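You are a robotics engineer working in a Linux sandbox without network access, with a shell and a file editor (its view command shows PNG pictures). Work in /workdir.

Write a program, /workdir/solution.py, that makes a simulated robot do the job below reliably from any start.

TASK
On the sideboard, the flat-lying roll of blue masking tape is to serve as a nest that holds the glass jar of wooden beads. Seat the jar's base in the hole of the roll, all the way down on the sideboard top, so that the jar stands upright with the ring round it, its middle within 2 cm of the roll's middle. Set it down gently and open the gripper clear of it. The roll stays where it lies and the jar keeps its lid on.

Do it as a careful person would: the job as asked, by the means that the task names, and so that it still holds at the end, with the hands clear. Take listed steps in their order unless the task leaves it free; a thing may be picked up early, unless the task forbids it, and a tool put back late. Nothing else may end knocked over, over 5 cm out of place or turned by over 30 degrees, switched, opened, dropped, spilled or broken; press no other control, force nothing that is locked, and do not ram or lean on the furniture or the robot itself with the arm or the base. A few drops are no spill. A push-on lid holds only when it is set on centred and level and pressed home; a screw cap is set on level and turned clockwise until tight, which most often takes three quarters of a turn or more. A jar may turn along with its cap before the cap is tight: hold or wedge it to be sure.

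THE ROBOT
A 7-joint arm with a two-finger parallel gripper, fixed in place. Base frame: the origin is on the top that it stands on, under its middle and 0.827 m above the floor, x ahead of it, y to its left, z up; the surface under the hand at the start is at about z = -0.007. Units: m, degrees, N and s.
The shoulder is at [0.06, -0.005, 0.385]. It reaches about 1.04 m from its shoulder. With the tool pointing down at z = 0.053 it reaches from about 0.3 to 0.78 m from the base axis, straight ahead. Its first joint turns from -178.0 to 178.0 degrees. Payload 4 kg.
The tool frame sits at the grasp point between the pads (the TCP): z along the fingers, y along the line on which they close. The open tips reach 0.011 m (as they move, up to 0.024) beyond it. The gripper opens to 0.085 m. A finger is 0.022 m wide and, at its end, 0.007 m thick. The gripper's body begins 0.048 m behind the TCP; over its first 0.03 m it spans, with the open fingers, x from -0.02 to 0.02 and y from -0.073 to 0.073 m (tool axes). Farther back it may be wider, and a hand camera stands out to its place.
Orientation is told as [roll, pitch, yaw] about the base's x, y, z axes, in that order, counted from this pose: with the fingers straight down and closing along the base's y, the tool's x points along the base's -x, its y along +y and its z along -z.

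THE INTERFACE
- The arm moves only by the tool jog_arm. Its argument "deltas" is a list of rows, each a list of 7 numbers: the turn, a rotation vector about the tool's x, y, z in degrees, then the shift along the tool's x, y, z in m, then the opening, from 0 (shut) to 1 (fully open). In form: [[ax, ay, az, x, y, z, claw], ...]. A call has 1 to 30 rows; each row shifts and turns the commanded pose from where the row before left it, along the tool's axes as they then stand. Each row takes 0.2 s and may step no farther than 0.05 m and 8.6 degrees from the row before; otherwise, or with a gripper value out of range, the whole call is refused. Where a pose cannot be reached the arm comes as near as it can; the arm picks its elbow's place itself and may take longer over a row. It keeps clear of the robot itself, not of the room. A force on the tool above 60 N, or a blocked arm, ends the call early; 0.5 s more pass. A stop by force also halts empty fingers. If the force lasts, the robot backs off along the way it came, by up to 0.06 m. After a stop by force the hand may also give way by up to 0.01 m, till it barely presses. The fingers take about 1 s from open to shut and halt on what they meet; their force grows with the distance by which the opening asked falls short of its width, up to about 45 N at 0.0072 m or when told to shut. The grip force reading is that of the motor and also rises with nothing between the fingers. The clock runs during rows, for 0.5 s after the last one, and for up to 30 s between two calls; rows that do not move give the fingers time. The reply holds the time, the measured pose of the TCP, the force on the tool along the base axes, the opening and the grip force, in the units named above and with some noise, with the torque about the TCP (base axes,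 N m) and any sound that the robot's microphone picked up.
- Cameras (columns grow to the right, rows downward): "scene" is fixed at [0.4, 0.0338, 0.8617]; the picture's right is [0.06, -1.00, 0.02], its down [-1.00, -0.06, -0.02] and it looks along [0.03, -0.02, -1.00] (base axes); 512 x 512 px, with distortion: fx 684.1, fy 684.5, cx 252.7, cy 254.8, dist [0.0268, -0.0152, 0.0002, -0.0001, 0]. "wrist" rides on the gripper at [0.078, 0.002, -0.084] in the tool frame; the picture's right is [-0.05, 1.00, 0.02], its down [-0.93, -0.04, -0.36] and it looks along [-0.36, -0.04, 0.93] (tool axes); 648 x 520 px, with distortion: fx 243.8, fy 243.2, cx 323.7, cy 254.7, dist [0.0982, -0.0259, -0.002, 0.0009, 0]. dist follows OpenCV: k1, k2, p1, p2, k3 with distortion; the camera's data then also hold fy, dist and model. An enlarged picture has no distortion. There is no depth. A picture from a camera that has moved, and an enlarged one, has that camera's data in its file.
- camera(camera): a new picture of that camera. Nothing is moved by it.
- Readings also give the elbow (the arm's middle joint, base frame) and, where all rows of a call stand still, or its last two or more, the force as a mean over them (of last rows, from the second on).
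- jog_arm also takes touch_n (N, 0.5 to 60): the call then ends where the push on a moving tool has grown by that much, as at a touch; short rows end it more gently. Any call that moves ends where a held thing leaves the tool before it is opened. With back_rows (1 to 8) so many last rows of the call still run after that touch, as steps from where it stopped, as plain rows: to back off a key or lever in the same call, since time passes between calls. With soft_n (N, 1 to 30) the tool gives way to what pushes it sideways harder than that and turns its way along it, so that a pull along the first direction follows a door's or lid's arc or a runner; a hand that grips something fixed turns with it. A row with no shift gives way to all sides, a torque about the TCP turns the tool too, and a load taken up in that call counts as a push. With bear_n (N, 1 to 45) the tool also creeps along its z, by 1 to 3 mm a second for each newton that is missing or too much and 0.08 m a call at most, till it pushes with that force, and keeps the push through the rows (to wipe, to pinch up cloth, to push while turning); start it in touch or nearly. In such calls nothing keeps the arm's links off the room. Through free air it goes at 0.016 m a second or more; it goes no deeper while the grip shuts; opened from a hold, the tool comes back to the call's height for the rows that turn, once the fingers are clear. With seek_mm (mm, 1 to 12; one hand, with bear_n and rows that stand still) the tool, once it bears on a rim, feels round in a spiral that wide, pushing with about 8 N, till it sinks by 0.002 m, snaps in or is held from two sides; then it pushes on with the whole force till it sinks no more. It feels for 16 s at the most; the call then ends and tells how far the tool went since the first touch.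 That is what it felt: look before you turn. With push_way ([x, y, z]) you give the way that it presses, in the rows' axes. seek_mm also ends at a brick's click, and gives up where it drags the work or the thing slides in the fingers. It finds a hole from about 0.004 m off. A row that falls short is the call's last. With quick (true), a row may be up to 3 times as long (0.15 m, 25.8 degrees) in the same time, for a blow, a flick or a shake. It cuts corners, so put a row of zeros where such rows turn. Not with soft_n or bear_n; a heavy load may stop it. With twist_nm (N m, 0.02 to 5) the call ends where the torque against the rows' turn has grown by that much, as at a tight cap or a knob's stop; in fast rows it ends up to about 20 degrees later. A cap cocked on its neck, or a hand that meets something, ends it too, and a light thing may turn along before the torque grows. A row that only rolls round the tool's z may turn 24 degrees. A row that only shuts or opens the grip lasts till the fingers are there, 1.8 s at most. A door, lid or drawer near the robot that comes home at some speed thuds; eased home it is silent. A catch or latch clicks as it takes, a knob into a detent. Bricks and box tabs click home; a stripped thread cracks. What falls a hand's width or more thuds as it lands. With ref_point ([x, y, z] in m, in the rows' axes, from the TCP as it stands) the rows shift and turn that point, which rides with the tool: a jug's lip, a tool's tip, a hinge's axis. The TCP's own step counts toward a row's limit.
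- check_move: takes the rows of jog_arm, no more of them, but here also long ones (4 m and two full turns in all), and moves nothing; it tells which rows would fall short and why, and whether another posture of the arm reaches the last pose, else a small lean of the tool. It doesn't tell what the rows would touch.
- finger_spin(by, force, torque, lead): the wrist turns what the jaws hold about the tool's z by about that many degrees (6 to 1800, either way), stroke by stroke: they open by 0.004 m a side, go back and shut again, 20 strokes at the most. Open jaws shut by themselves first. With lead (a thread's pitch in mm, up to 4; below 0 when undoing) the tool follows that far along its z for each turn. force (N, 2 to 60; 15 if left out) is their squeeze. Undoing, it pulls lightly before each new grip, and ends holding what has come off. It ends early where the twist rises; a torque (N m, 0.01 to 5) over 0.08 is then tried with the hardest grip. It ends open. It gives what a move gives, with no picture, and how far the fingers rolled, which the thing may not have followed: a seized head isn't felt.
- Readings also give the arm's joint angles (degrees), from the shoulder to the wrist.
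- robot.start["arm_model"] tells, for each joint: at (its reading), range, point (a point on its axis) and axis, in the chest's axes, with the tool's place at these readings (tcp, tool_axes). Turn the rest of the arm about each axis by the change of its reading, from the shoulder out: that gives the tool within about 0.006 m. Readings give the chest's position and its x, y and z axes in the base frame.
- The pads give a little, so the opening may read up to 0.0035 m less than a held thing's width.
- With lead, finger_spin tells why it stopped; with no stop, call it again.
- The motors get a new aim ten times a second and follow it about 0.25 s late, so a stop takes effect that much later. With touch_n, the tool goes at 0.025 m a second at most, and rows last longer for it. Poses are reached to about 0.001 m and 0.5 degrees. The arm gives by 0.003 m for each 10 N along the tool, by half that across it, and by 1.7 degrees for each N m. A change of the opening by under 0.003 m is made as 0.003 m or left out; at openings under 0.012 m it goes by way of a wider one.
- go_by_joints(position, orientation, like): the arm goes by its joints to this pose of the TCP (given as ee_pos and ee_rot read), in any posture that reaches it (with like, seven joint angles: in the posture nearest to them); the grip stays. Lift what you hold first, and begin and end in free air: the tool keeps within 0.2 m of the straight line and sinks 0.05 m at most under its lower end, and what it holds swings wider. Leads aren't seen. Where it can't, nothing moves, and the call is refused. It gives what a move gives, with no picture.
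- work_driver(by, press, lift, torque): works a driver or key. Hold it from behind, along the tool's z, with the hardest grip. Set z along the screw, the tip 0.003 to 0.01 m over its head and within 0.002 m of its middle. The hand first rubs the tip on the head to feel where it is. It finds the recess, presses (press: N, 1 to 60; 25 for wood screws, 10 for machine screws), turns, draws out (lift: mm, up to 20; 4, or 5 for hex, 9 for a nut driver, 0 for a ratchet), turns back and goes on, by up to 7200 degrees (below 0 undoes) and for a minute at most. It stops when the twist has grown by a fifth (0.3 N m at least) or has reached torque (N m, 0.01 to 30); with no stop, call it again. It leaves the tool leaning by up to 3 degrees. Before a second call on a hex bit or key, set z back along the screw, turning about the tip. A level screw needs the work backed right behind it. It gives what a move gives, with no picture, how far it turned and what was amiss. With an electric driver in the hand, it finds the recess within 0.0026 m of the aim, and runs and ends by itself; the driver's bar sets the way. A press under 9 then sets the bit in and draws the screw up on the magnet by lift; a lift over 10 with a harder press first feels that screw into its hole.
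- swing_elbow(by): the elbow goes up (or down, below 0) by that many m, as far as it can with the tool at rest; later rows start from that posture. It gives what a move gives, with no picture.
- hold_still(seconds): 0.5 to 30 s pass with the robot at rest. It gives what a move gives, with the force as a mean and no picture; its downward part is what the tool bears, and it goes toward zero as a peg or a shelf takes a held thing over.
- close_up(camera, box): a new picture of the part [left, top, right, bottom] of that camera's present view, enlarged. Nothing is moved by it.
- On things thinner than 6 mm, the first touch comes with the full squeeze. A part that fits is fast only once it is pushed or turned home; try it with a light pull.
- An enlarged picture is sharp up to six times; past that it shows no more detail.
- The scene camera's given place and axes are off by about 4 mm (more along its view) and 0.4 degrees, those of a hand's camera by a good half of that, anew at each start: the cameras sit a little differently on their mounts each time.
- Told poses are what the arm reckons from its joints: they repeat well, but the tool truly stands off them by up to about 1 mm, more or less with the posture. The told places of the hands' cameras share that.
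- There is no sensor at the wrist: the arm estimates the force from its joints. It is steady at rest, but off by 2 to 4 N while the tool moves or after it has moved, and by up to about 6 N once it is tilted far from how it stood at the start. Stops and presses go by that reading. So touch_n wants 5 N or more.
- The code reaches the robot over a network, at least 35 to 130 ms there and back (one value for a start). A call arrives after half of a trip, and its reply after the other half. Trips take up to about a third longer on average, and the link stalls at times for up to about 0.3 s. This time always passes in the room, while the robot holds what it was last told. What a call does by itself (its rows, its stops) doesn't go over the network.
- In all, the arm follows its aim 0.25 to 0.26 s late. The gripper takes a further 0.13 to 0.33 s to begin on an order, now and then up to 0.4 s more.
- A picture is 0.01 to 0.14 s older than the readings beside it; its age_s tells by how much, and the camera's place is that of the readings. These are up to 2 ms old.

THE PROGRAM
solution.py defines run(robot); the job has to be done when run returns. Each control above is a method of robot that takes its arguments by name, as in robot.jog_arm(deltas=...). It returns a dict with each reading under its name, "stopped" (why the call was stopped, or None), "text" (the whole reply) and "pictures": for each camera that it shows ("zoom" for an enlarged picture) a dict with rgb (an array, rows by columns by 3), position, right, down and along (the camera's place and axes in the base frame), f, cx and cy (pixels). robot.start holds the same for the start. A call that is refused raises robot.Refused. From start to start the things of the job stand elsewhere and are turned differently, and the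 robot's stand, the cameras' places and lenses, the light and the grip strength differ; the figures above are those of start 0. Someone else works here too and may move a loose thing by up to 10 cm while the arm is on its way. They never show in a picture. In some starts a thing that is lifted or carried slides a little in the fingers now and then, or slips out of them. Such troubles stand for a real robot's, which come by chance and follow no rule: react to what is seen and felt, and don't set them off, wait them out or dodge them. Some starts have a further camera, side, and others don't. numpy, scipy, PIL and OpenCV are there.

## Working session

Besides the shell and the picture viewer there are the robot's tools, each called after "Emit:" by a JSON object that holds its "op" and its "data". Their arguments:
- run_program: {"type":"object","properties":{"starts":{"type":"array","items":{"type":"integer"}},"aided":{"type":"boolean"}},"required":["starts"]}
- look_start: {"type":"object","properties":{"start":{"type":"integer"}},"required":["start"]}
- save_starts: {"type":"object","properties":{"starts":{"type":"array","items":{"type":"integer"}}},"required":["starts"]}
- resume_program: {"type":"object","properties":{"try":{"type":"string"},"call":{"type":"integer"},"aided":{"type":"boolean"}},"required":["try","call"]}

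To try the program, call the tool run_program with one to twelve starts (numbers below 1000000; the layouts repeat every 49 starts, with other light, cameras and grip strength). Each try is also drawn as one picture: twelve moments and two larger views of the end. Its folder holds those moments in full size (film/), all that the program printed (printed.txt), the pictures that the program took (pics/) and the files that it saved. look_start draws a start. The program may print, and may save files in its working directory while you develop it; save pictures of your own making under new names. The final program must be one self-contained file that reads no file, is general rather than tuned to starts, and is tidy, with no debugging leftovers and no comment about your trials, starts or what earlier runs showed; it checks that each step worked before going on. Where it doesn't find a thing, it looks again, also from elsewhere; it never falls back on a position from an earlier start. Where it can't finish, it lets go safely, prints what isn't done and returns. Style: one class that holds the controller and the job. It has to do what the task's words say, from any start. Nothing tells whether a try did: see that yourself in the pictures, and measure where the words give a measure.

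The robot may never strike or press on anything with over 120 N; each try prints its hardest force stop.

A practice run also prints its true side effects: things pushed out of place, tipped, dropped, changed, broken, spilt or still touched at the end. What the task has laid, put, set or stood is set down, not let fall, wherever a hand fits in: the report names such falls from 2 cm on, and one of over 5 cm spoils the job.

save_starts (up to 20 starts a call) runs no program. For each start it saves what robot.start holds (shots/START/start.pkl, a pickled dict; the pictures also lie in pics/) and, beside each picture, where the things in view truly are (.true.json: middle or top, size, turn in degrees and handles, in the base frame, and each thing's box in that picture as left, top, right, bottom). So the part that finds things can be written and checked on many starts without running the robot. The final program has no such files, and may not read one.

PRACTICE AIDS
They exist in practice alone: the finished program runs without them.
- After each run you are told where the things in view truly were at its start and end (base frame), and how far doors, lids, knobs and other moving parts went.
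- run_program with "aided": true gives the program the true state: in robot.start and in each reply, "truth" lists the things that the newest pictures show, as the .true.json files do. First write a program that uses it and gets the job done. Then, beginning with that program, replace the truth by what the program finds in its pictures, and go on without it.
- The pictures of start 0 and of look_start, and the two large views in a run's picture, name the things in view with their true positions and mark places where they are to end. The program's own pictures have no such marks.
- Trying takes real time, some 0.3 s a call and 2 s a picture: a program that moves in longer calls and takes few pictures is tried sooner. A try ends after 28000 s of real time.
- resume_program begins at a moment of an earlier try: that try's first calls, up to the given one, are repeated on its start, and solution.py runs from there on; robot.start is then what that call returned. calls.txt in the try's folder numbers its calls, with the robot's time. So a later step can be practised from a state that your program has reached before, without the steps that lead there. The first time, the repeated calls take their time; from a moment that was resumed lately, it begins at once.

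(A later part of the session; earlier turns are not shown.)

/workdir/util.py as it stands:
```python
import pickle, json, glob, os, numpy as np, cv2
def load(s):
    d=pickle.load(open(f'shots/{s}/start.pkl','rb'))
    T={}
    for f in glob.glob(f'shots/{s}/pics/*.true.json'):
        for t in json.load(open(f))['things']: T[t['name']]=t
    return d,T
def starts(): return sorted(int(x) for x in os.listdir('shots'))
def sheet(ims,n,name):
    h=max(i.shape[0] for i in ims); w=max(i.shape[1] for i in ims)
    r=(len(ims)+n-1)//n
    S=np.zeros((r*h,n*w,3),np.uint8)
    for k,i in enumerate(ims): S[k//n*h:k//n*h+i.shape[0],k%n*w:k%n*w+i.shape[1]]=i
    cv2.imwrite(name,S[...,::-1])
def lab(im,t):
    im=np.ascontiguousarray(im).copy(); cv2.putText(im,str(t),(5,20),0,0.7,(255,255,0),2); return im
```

View /workdir/pics/scene0.png

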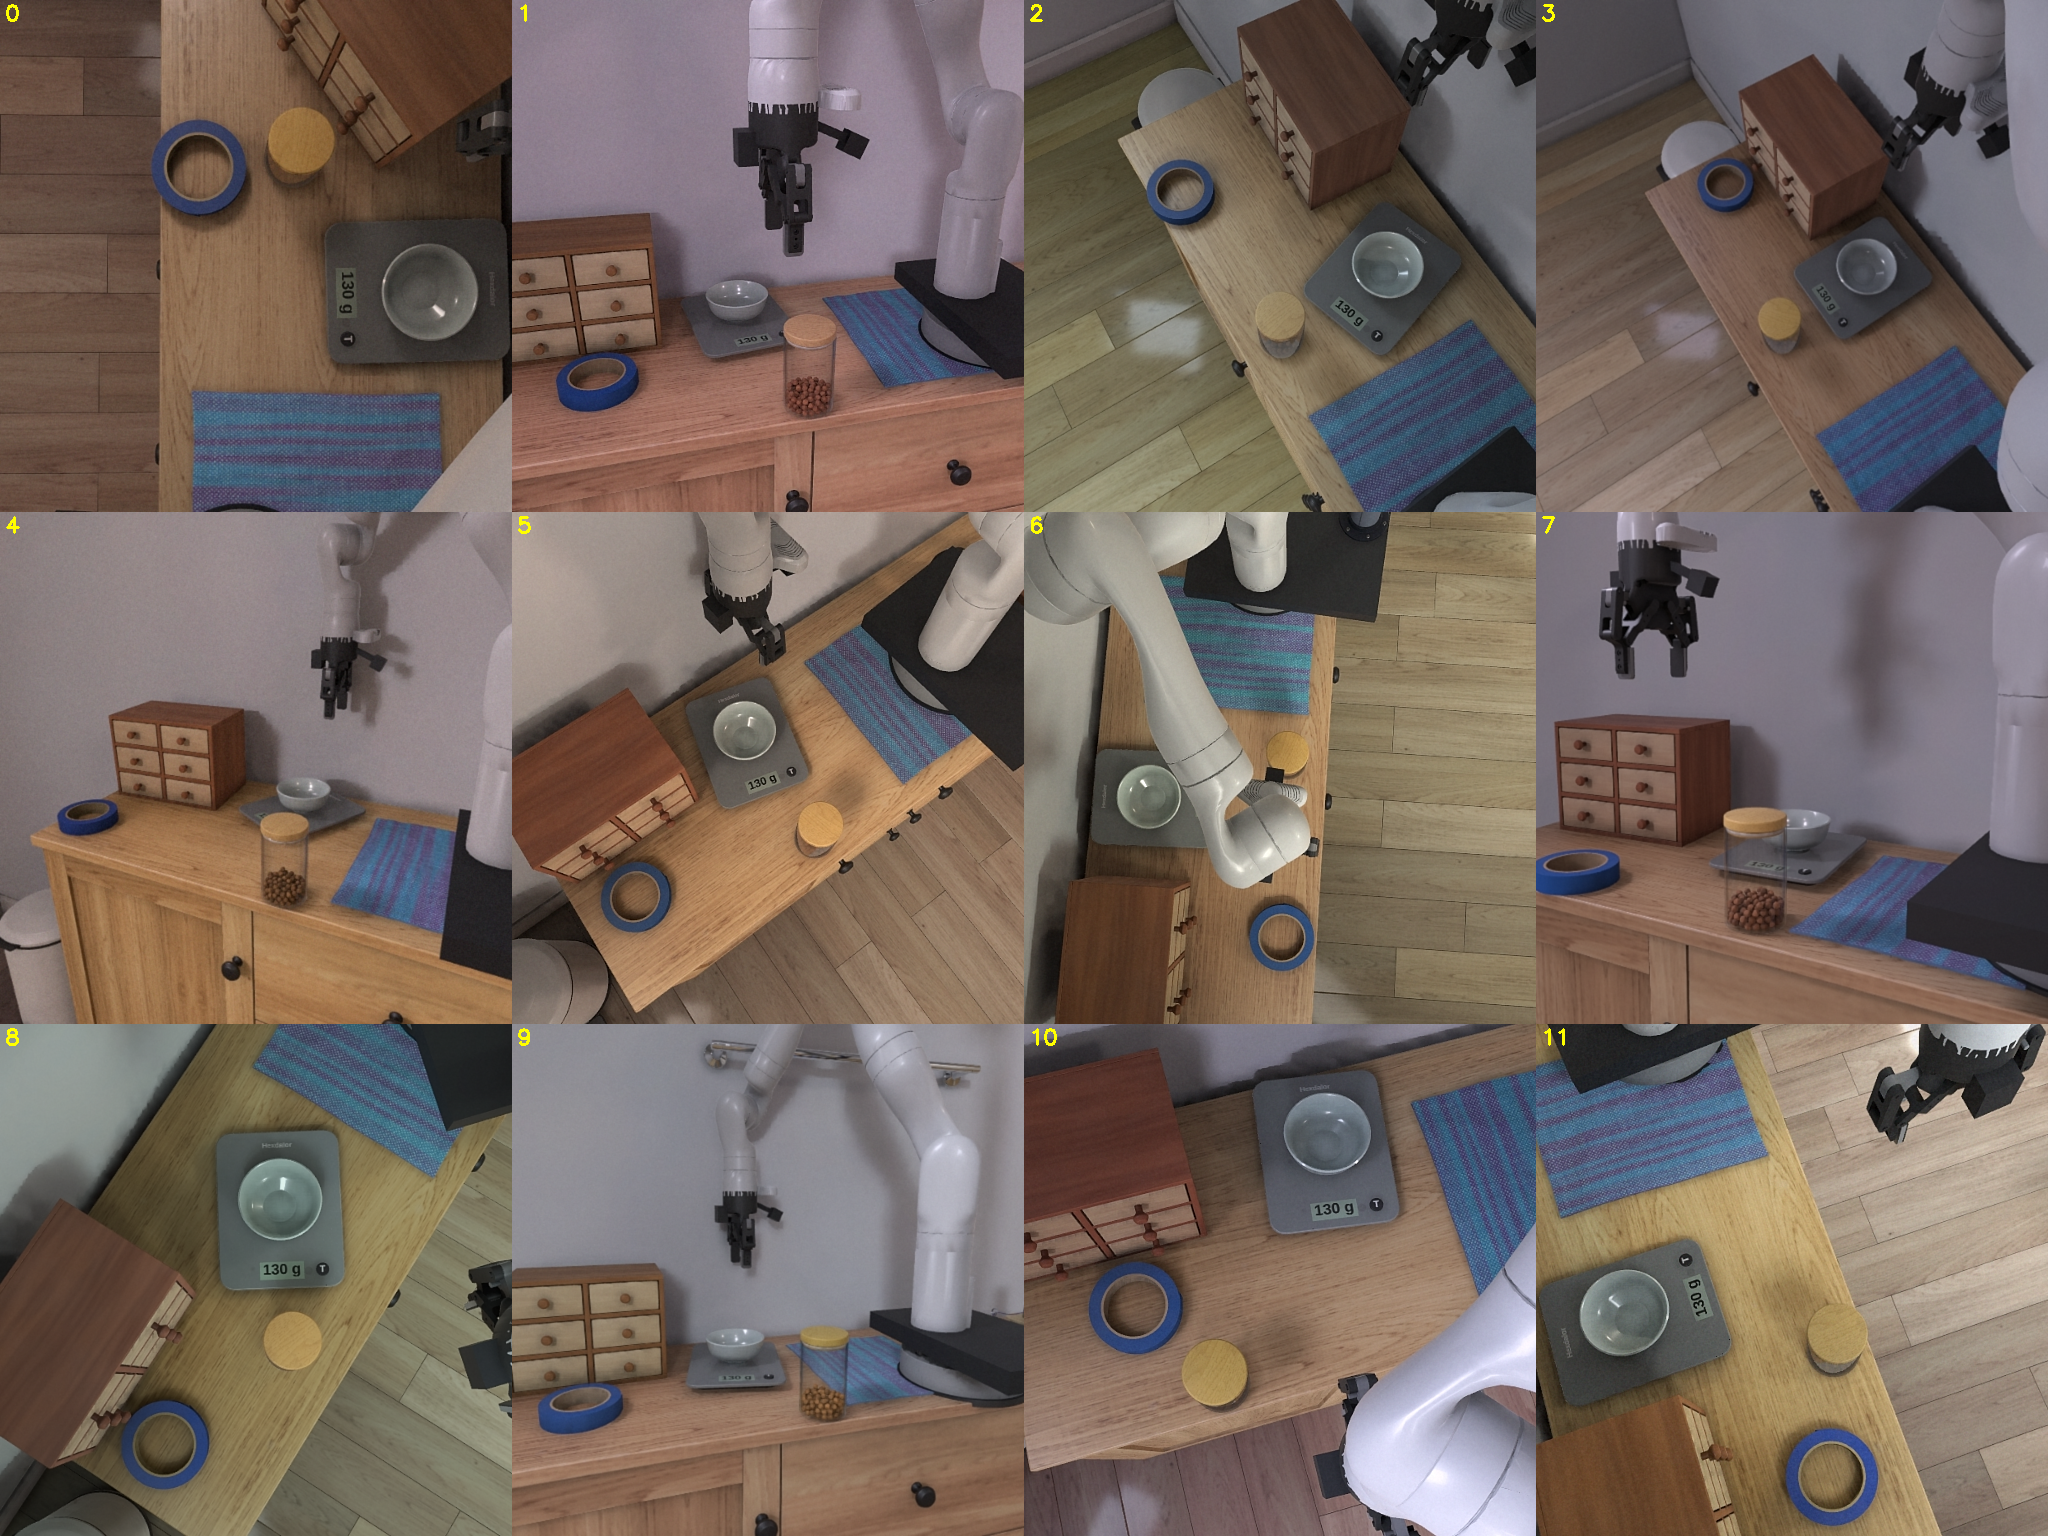

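View /workdir/pics/scene1.png

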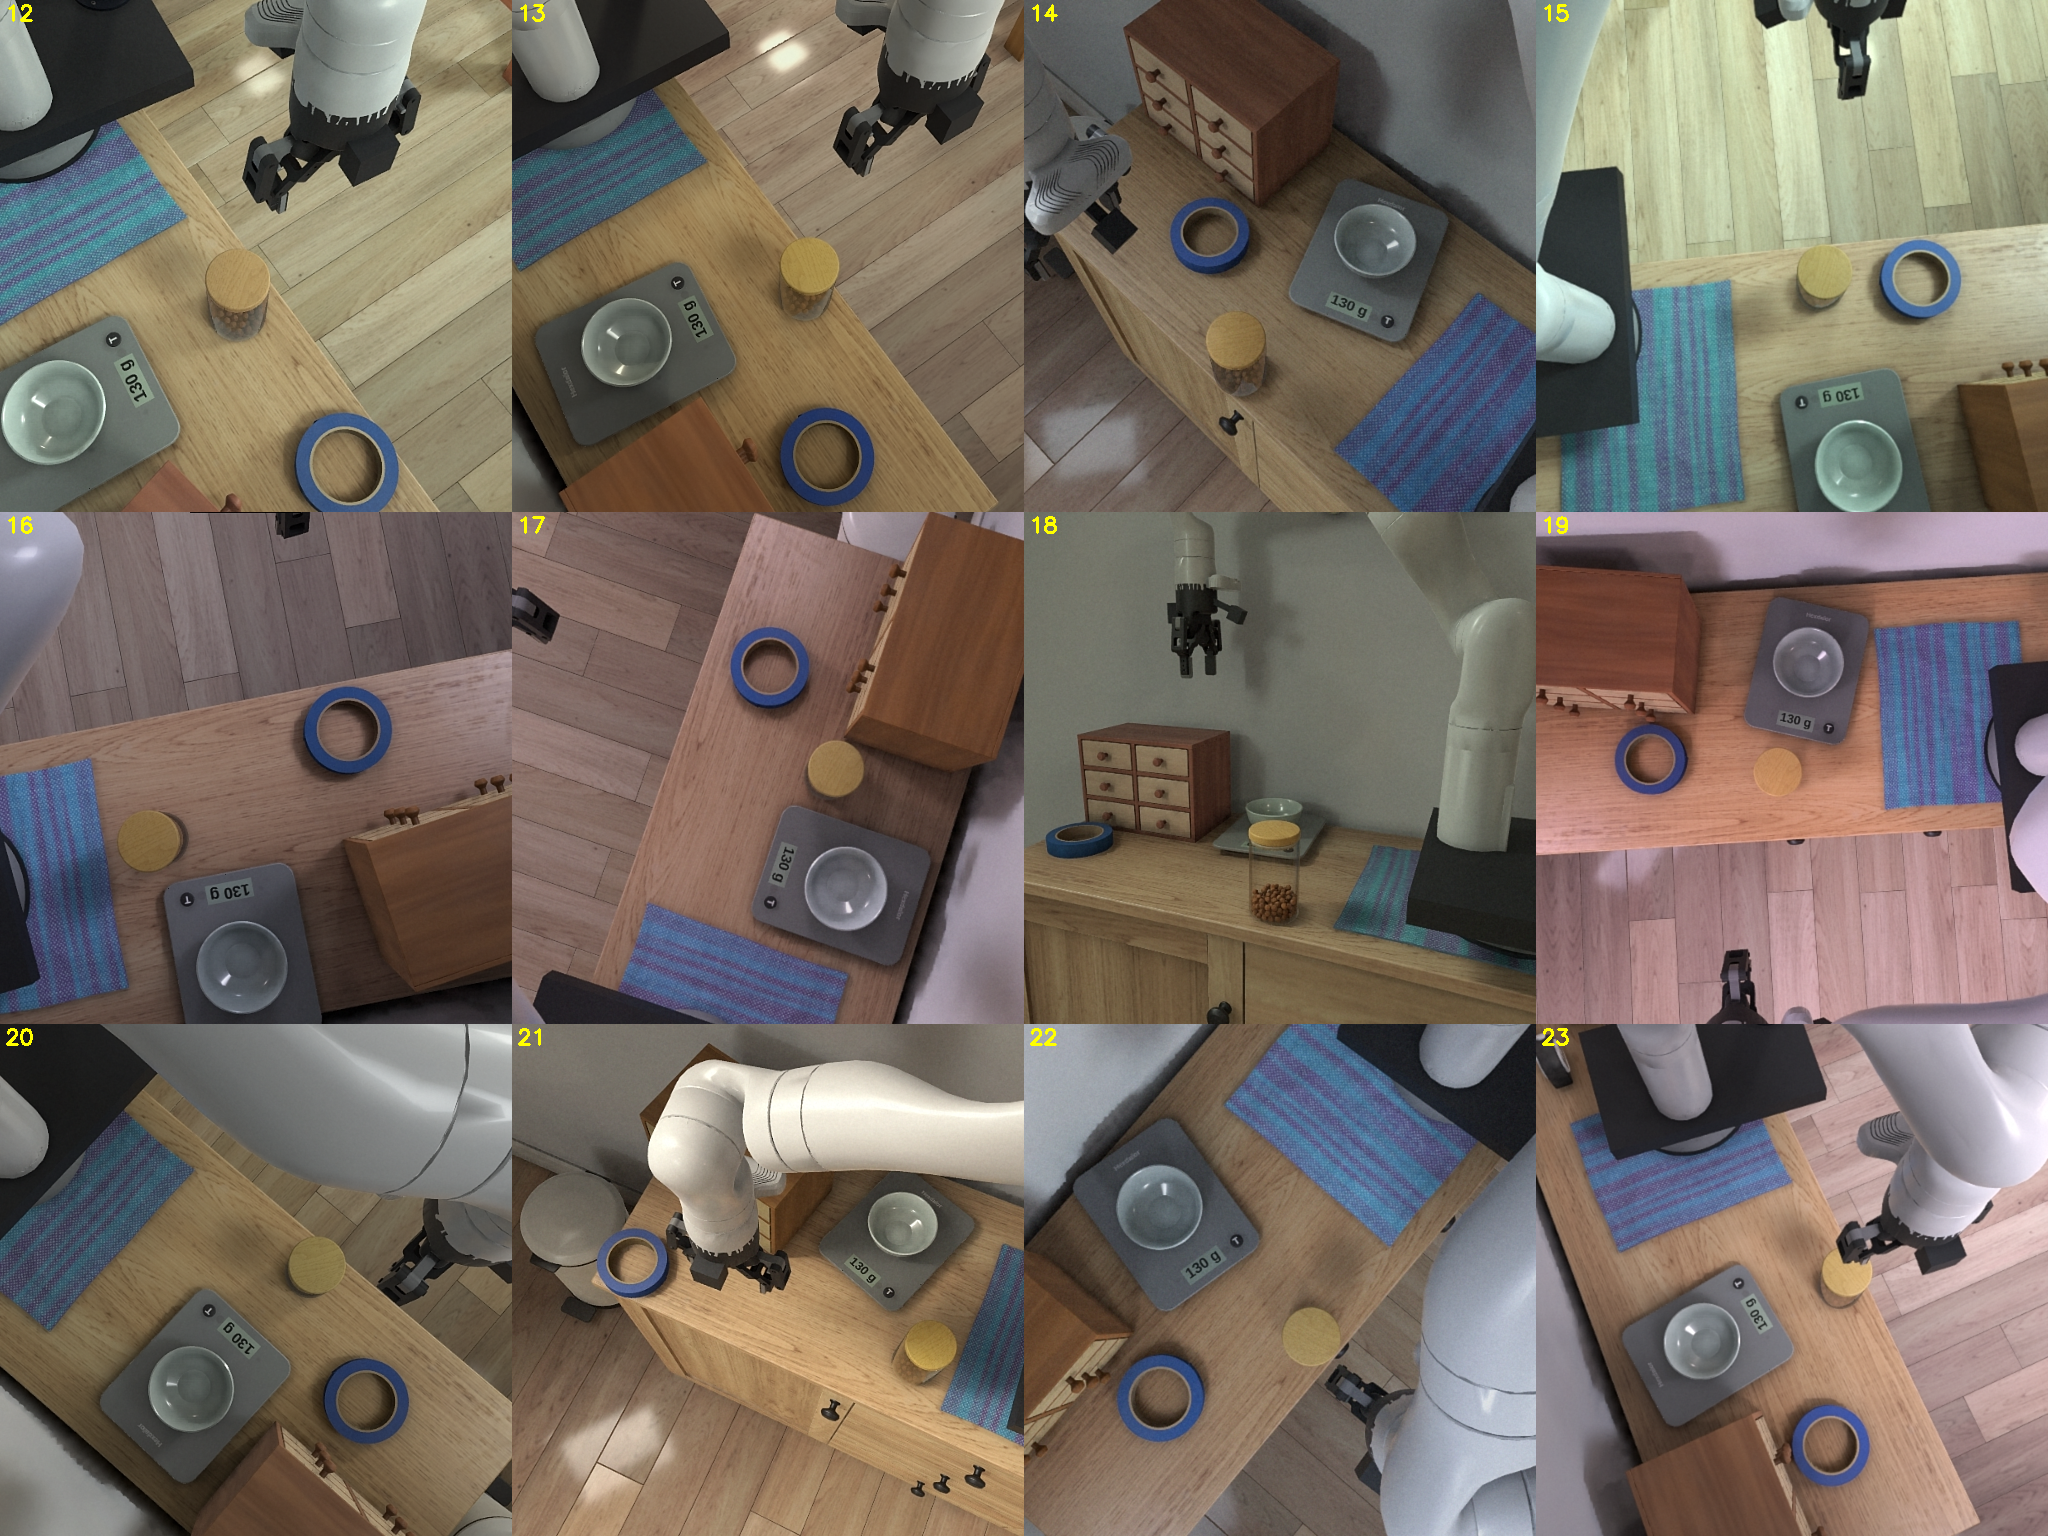

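View /workdir/pics/scene2.png

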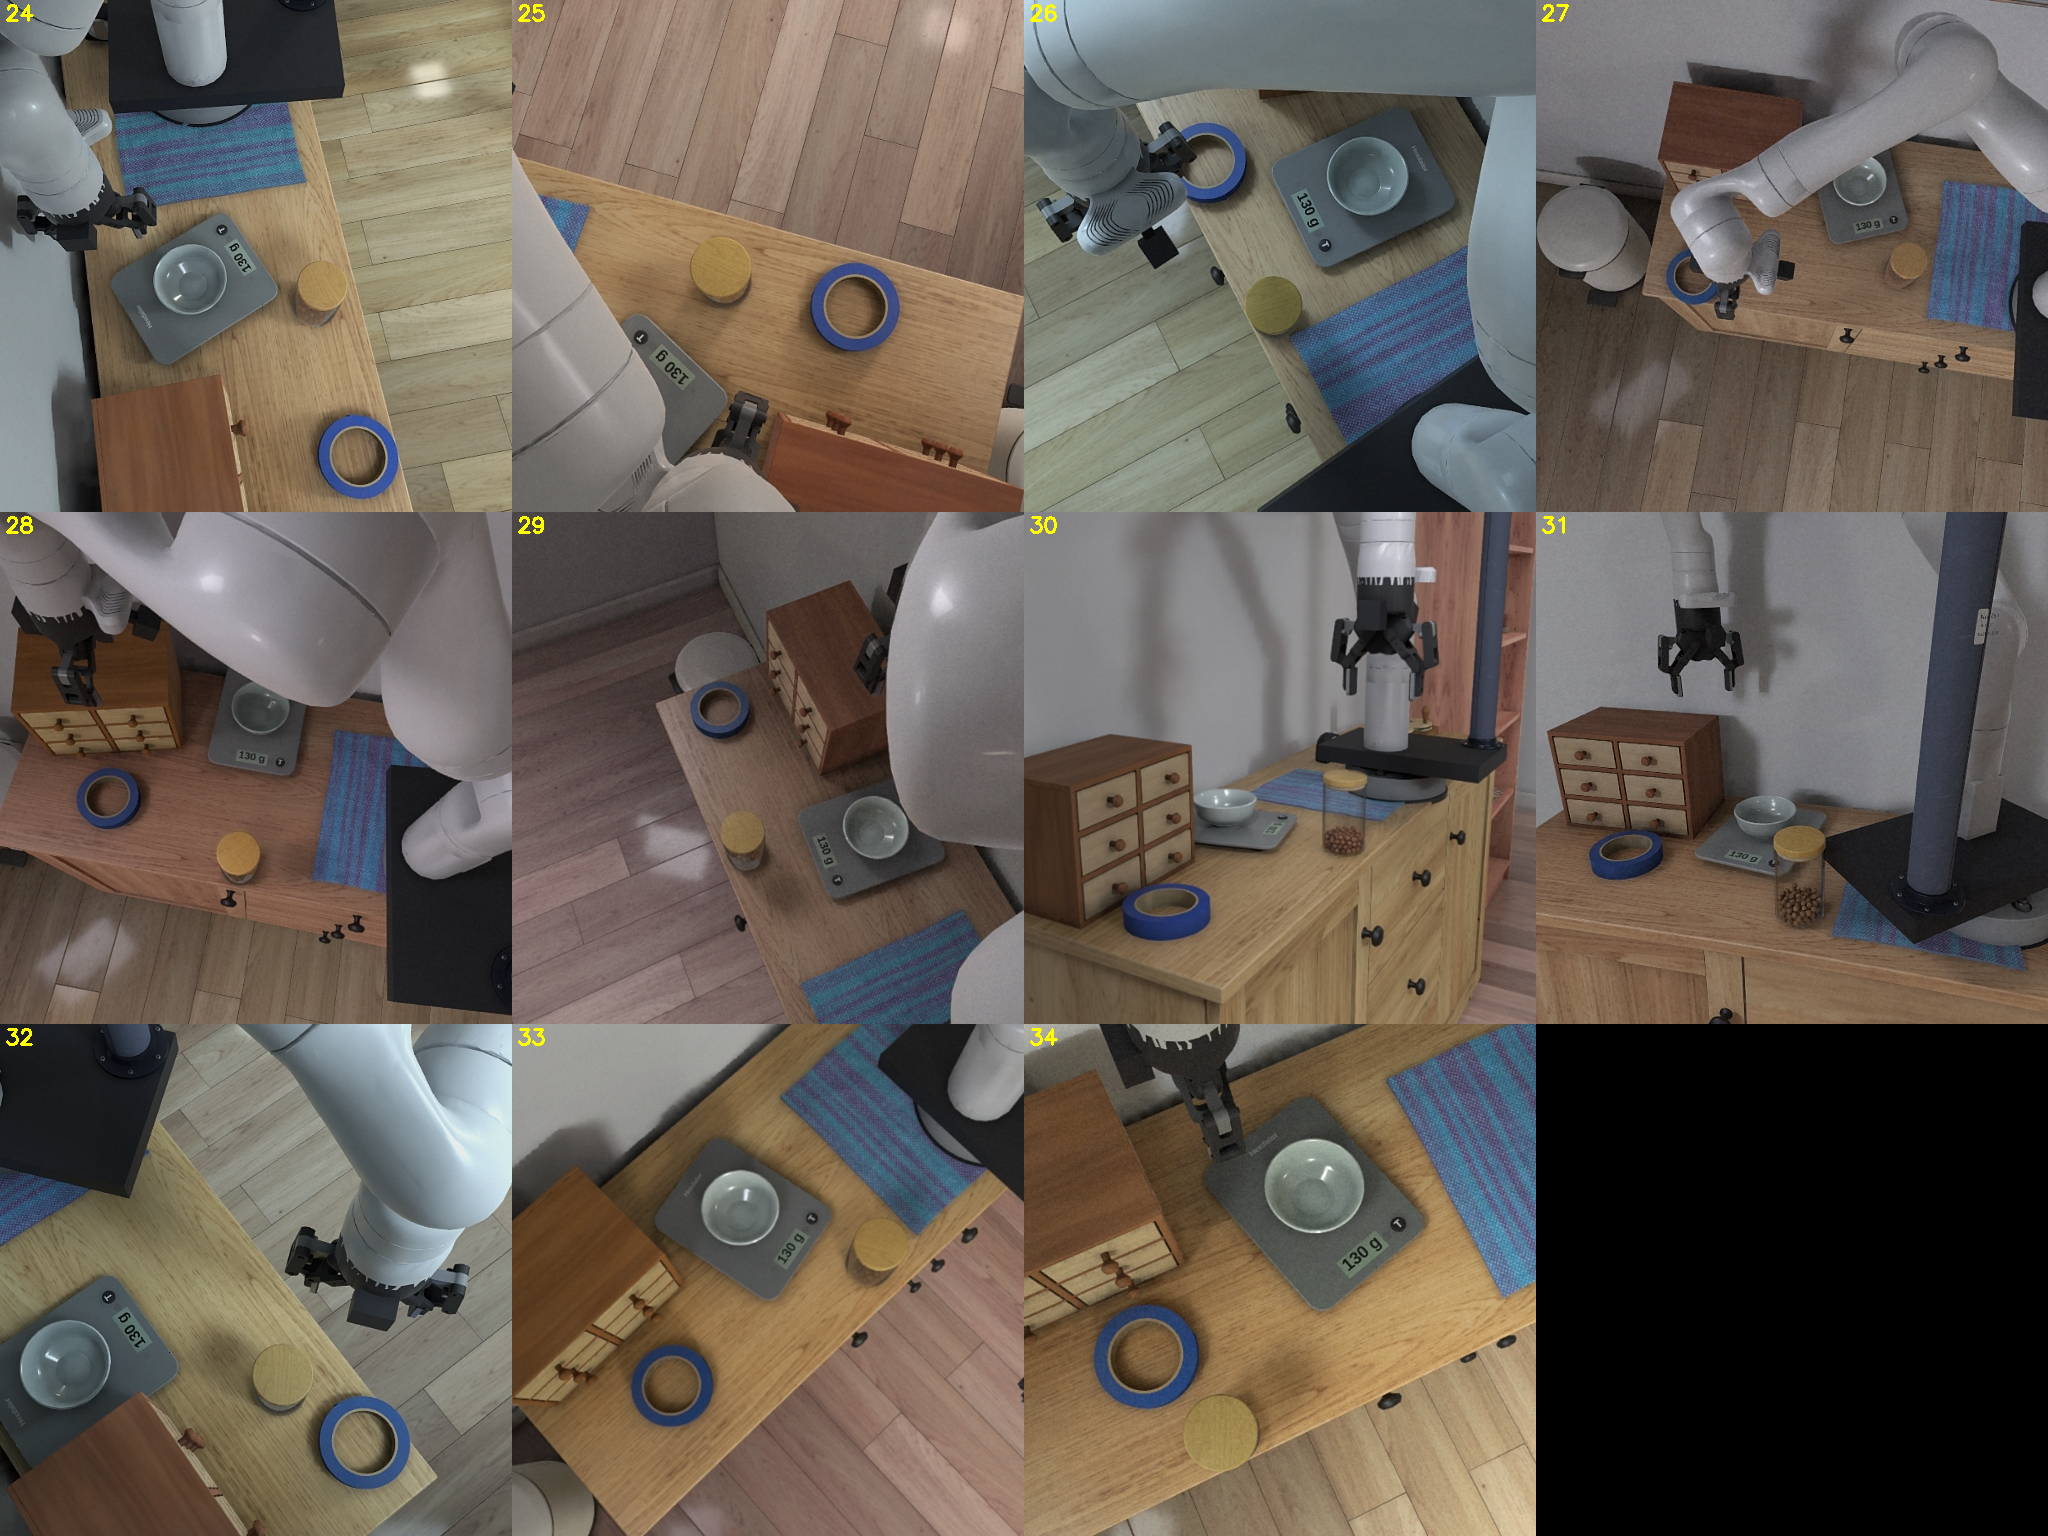

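```bash
cd /workdir; python3 -c "
from util import *
S=starts()
sheet([lab(load(s)[0]['pictures']['wrist']['rgb'],s) for s in [1,6,7,10,12,22,23,26,32]],3,'pics/wrist0.png')
L=[s for s in S if 'side' in load(s)[0]['pictures']]
for s in L: 
    p=load(s)[0]['pictures']['side']; print(s,p['position'],p['f'],p['rgb'].shape,p.get('model'))
sheet([cv2.resize(lab(load(s)[0]['pictures']['side']['rgb'],s),None,fx=.6,fy=.6,interpolation=cv2.INTER_AREA) for s in L[:12]],4,'pics/side0.png')
for s in S:
    d,T=load(s); p=d['pictures']['wrist']; print(s,np.round(p['position']-d['ee_pos'],3),p['along'],p['f'],p['rgb'].shape,p.get('model'),p.get('dist'), d['pictures']['scene'].get('model'), d['joint angles'])
"
```

```text
1 [ 0.493  -0.0361  0.9505] 551.2 (480, 848, 3) radial
2 [ 0.6959 -0.2306  0.9064] 595.3 (480, 848, 3) radial
3 [0.7672 0.1943 1.2205] 601.3 (480, 848, 3) radial
4 [0.4842 0.1806 1.0125] 631.9 (480, 848, 3) radial
5 [0.0726 0.075  1.2241] 589.4 (480, 848, 3) radial
7 [0.2106 0.2218 1.2827] 625.7 (480, 848, 3) radial
8 [1.0055 0.9395 1.3934] 595.3 (480, 848, 3) radial
9 [0.3842 0.1972 0.9338] 607.3 (480, 848, 3) radial
11 [1.026  0.4272 1.0345] 613.4 (480, 848, 3) radial
13 [0.6726 0.4503 1.1746] 577.8 (480, 848, 3) radial
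14 [ 0.7153 -0.1788  1.1744] 601.3 (480, 848, 3) radial
18 [0.4343 0.249  0.9821] 589.4 (480, 848, 3) radial
21 [-0.1219 -0.7761  1.2891] 619.5 (480, 848, 3) radial
22 [ 0.9895 -0.2292  1.0401] 638.3 (480, 848, 3) radial
24 [0.1202 0.152  1.2353] 607.3 (480, 848, 3) radial
25 [0.8423 0.5402 0.9955] 601.3 (480, 848, 3) radial
26 [-0.0925  0.865   1.3596] 631.9 (480, 848, 3) radial
29 [0.8224 0.1184 1.1959] 595.3 (480, 848, 3) radial
30 [0.4546 0.258  0.9716] 613.4 (480, 848, 3) radial
31 [0.034  0.205  0.9482] 459.0 (480, 848, 3) radial
32 [-0.098   0.1663  1.1351] 613.4 (480, 848, 3) radial
0 [-0.079  0.002  0.083] [ 0.358  -0.0377 -0.933 ] 243.8 (520, 648, 3) radial [ 0.0982 -0.0259 -0.002   0.0009  0.    ] radial [-0.6, 30.8, 36.7, 85.9, -19.0, 69.6, -139.9]
1 [-0.083 -0.005  0.085] [ 0.4214 -0.0557 -0.9052] 263.0 (520, 648, 3) radial [ 0.041  -0.0027  0.0007  0.0006  0.    ] radial [-1.8, 24.7, -37.4, 103.1, 17.4, 58.0, 137.6]
2 [-0.079  0.004  0.081] [ 0.4017 -0.0665 -0.9134] 249.8 (520, 648, 3) radial [ 0.074  -0.0233 -0.0004  0.0009  0.    ] radial [-16.3, 29.7, 24.0, 85.3, -12.6, 67.7, -137.8]
3 [-0.083  0.003  0.081] [ 0.4235 -0.0256 -0.9056] 223.2 (520, 648, 3) radial [ 0.0999 -0.0137  0.0001  0.0005  0.    ] radial [-20.1, 29.6, 21.6, 85.0, -11.4, 67.6, -136.5]
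4 [-0.083  0.002  0.08 ] [ 0.455 -0.028 -0.89 ] 269.4 (520, 648, 3) radial [ 0.0569 -0.0232  0.0011  0.0007  0.    ] radial [-27.5, 26.7, 13.9, 108.7, -8.7, 45.5, -133.9]
5 [-0.079  0.003  0.08 ] [ 0.4607 -0.0399 -0.8866] 283.5 (520, 648, 3) radial [ 0.061  -0.0335 -0.002  -0.0019  0.    ] radial [-8.0, 26.4, 35.6, 127.5, -27.9, 33.7, -115.6]
6 [-0.083  0.002  0.083] [ 0.412  -0.0246 -0.9108] 278.6 (520, 648, 3) radial [ 0.054  -0.0251 -0.0005  0.0006  0.    ] radial [-20.6, 41.7, -53.3, 89.1, 35.3, 67.4, 140.3]
7 [-0.081 -0.001  0.083] [ 0.4769  0.0012 -0.879 ] 236.9 (520, 648, 3) radial [ 0.0597 -0.0119 -0.0008  0.0003  0.    ] radial [-13.3, 33.7, -46.6, 93.6, 26.6, 64.3, 139.7]
8 [-0.081  0.002  0.08 ] [ 0.4756  0.0584 -0.8777] 286.3 (520, 648, 3) radial [ 0.068  -0.0214 -0.0005  0.0005  0.    ] radial [65.3, 33.0, -10.1, 84.7, 6.2, 62.8, 103.3]
9 [-0.078 -0.006  0.085] [ 0.4436  0.0473 -0.895 ] 284.3 (520, 648, 3) radial [ 0.0516 -0.0229  0.0006 -0.0015  0.    ] radial [-41.9, 30.5, 4.8, 109.7, -3.8, 39.9, -131.0]
10 [-0.076  0.002  0.083] [ 0.4596  0.0517 -0.8866] 237.6 (520, 648, 3) radial [ 0.1    -0.0272  0.0005 -0.0019  0.    ] radial [13.6, 38.6, -23.5, 91.1, 17.9, 54.0, 136.9]
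11 [-0.085 -0.002  0.085] [ 0.4473 -0.0217 -0.8941] 248.0 (520, 648, 3) radial [ 0.0993 -0.0103 -0.0012 -0.001   0.    ] radial [0.3, 25.6, -36.7, 100.1, 17.3, 60.1, 136.9]
12 [-0.081  0.004  0.081] [ 0.3547 -0.0169 -0.9348] 227.4 (520, 648, 3) radial [ 0.0847 -0.0158  0.0003  0.      0.    ] radial [10.1, 23.1, -28.0, 100.9, 12.4, 59.1, 137.2]
13 [-0.085 -0.005  0.084] [ 0.4755  0.0089 -0.8797] 234.1 (520, 648, 3) radial [ 0.1    -0.0225 -0.0004 -0.001   0.    ] radial [11.8, 28.5, -26.2, 97.2, 14.4, 57.6, 137.0]
14 [-0.076 -0.002  0.081] [ 0.4549 -0.0193 -0.8903] 261.1 (520, 648, 3) radial [ 0.0639 -0.0171  0.0001 -0.0012  0.    ] radial [-15.3, 46.9, -53.7, 80.1, 38.2, 72.0, 138.7]
15 [-0.086  0.006  0.085] [ 0.4252 -0.0169 -0.905 ] 241.6 (520, 648, 3) radial [ 0.0579 -0.0177 -0.0002  0.0004  0.    ] radial [22.4, 31.3, -18.9, 98.8, 12.3, 51.9, 133.6]
16 [-0.082  0.003  0.081] [ 0.4024 -0.037  -0.9147] 279.5 (520, 648, 3) radial [ 0.1    -0.0427  0.0007 -0.0004  0.    ] radial [23.6, 44.5, -17.0, 72.0, 13.0, 65.3, 138.6]
17 [-0.082 -0.006  0.08 ] [ 0.3734  0.0255 -0.9273] 281.9 (520, 648, 3) radial [ 0.0789 -0.0317 -0.      0.0009  0.    ] radial [24.8, 37.6, -18.5, 71.8, 11.7, 72.4, 136.8]
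18 [-0.077 -0.005  0.082] [ 0.4948 -0.0596 -0.867 ] 272.4 (520, 648, 3) radial [ 0.054  -0.0046  0.0004 -0.0009  0.    ] radial [16.9, 38.0, 51.2, 80.2, -29.7, 75.8, -144.5]
19 [-0.081 -0.005  0.08 ] [ 0.4798 -0.036  -0.8767] 245.4 (520, 648, 3) radial [ 0.0411  0.0138 -0.0008  0.0014  0.    ] radial [20.3, 39.0, -19.2, 75.0, 12.9, 68.1, 139.7]
20 [-0.084  0.002  0.086] [ 0.4052 -0.0499 -0.9129] 245.2 (520, 648, 3) radial [ 0.1    -0.0311 -0.0009  0.0002  0.    ] radial [1.4, 31.0, -36.2, 91.5, 19.8, 64.1, 137.6]
21 [-0.081  0.006  0.085] [ 0.4902  0.0659 -0.8692] 276.3 (520, 648, 3) radial [ 0.0395 -0.0086  0.0007 -0.0025  0.    ] radial [-84.2, 40.2, 2.7, 83.6, -2.1, 56.2, -92.5]
22 [-0.078 -0.003  0.08 ] [ 0.4082 -0.0674 -0.9104] 221.2 (520, 648, 3) radial [ 0.0752 -0.0105  0.0002  0.0011  0.    ] radial [0.7, 32.7, -31.6, 105.3, 22.3, 48.1, 136.7]
23 [-0.084  0.005  0.085] [ 0.361  -0.0385 -0.9318] 277.3 (520, 648, 3) radial [ 0.06   -0.021  -0.0014 -0.0003  0.    ] radial [0.5, 23.5, -36.0, 98.8, 15.3, 62.7, 138.7]
24 [-0.079 -0.003  0.082] [ 0.4251  0.0642 -0.9029] 290.1 (520, 648, 3) radial [ 0.1    -0.0512 -0.0001 -0.0007  0.    ] radial [17.1, 30.6, 54.4, 128.6, -40.3, 39.8, -113.7]
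25 [-0.083  0.003  0.084] [ 0.493   0.0662 -0.8675] 284.3 (520, 648, 3) radial [ 0.0789 -0.0318  0.0013 -0.0004  0.    ] radial [20.0, 34.3, 52.7, 92.0, -28.8, 68.3, -141.1]
26 [-0.078  0.005  0.081] [ 0.4086 -0.0645 -0.9104] 222.6 (520, 648, 3) radial [ 0.0878 -0.0171  0.0019  0.0009  0.    ] radial [-4.6, 33.5, -34.7, 107.6, 25.6, 46.7, 136.4]
27 [-0.077  0.004  0.083] [ 0.3865  0.0443 -0.9213] 240.7 (520, 648, 3) radial [ 0.045  -0.0005  0.0007 -0.0012  0.    ] radial [-20.2, 56.0, -56.0, 75.6, 46.3, 71.9, 142.5]
28 [-0.075  0.005  0.082] [ 0.427  -0.059  -0.9023] 282.5 (520, 648, 3) radial [ 0.0417  0.0014 -0.001   0.0018  0.    ] radial [10.3, 35.9, 46.1, 84.9, -26.7, 70.4, -140.6]
29 [-0.085 -0.001  0.086] [ 0.435   0.0572 -0.8986] 265.0 (520, 648, 3) radial [ 0.0463 -0.0213  0.002   0.0012  0.    ] radial [-4.8, 31.2, 35.5, 86.4, -18.9, 68.4, -136.6]
30 [-0.082 -0.003  0.084] [ 0.3529  0.0548 -0.9341] 292.1 (520, 648, 3) radial [ 0.0676 -0.0376  0.0006  0.0002  0.    ] radial [0.0, 37.6, -37.7, 81.1, 23.5, 69.2, 139.8]
31 [-0.086  0.     0.085] [ 0.4735  0.0495 -0.8795] 260.5 (520, 648, 3) radial [ 0.0613 -0.0278 -0.0003 -0.0009  0.    ] radial [30.4, 29.1, -10.0, 94.2, 5.8, 57.2, 137.7]
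32 [-0.081 -0.005  0.08 ] [ 0.4425  0.0146 -0.8967] 271.7 (520, 648, 3) radial [ 0.0986 -0.0092  0.0001 -0.0003  0.    ] radial [67.6, 38.9, -8.7, 85.2, 6.6, 56.4, 102.0]
33 [-0.079  0.005  0.08 ] [ 0.4594  0.0556 -0.8865] 237.6 (520, 648, 3) radial [ 0.0932 -0.0223 -0.0004  0.0011  0.    ] radial [45.7, 31.3, -5.8, 102.7, 4.2, 46.3, 126.5]
34 [-0.077 -0.003  0.08 ] [ 0.4506 -0.0242 -0.8923] 225.3 (520, 648, 3) radial [ 0.0888 -0.0165  0.0002  0.0024  0.    ] radial [14.8, 33.8, 43.7, 89.6, -24.8, 66.5, -145.9]
```

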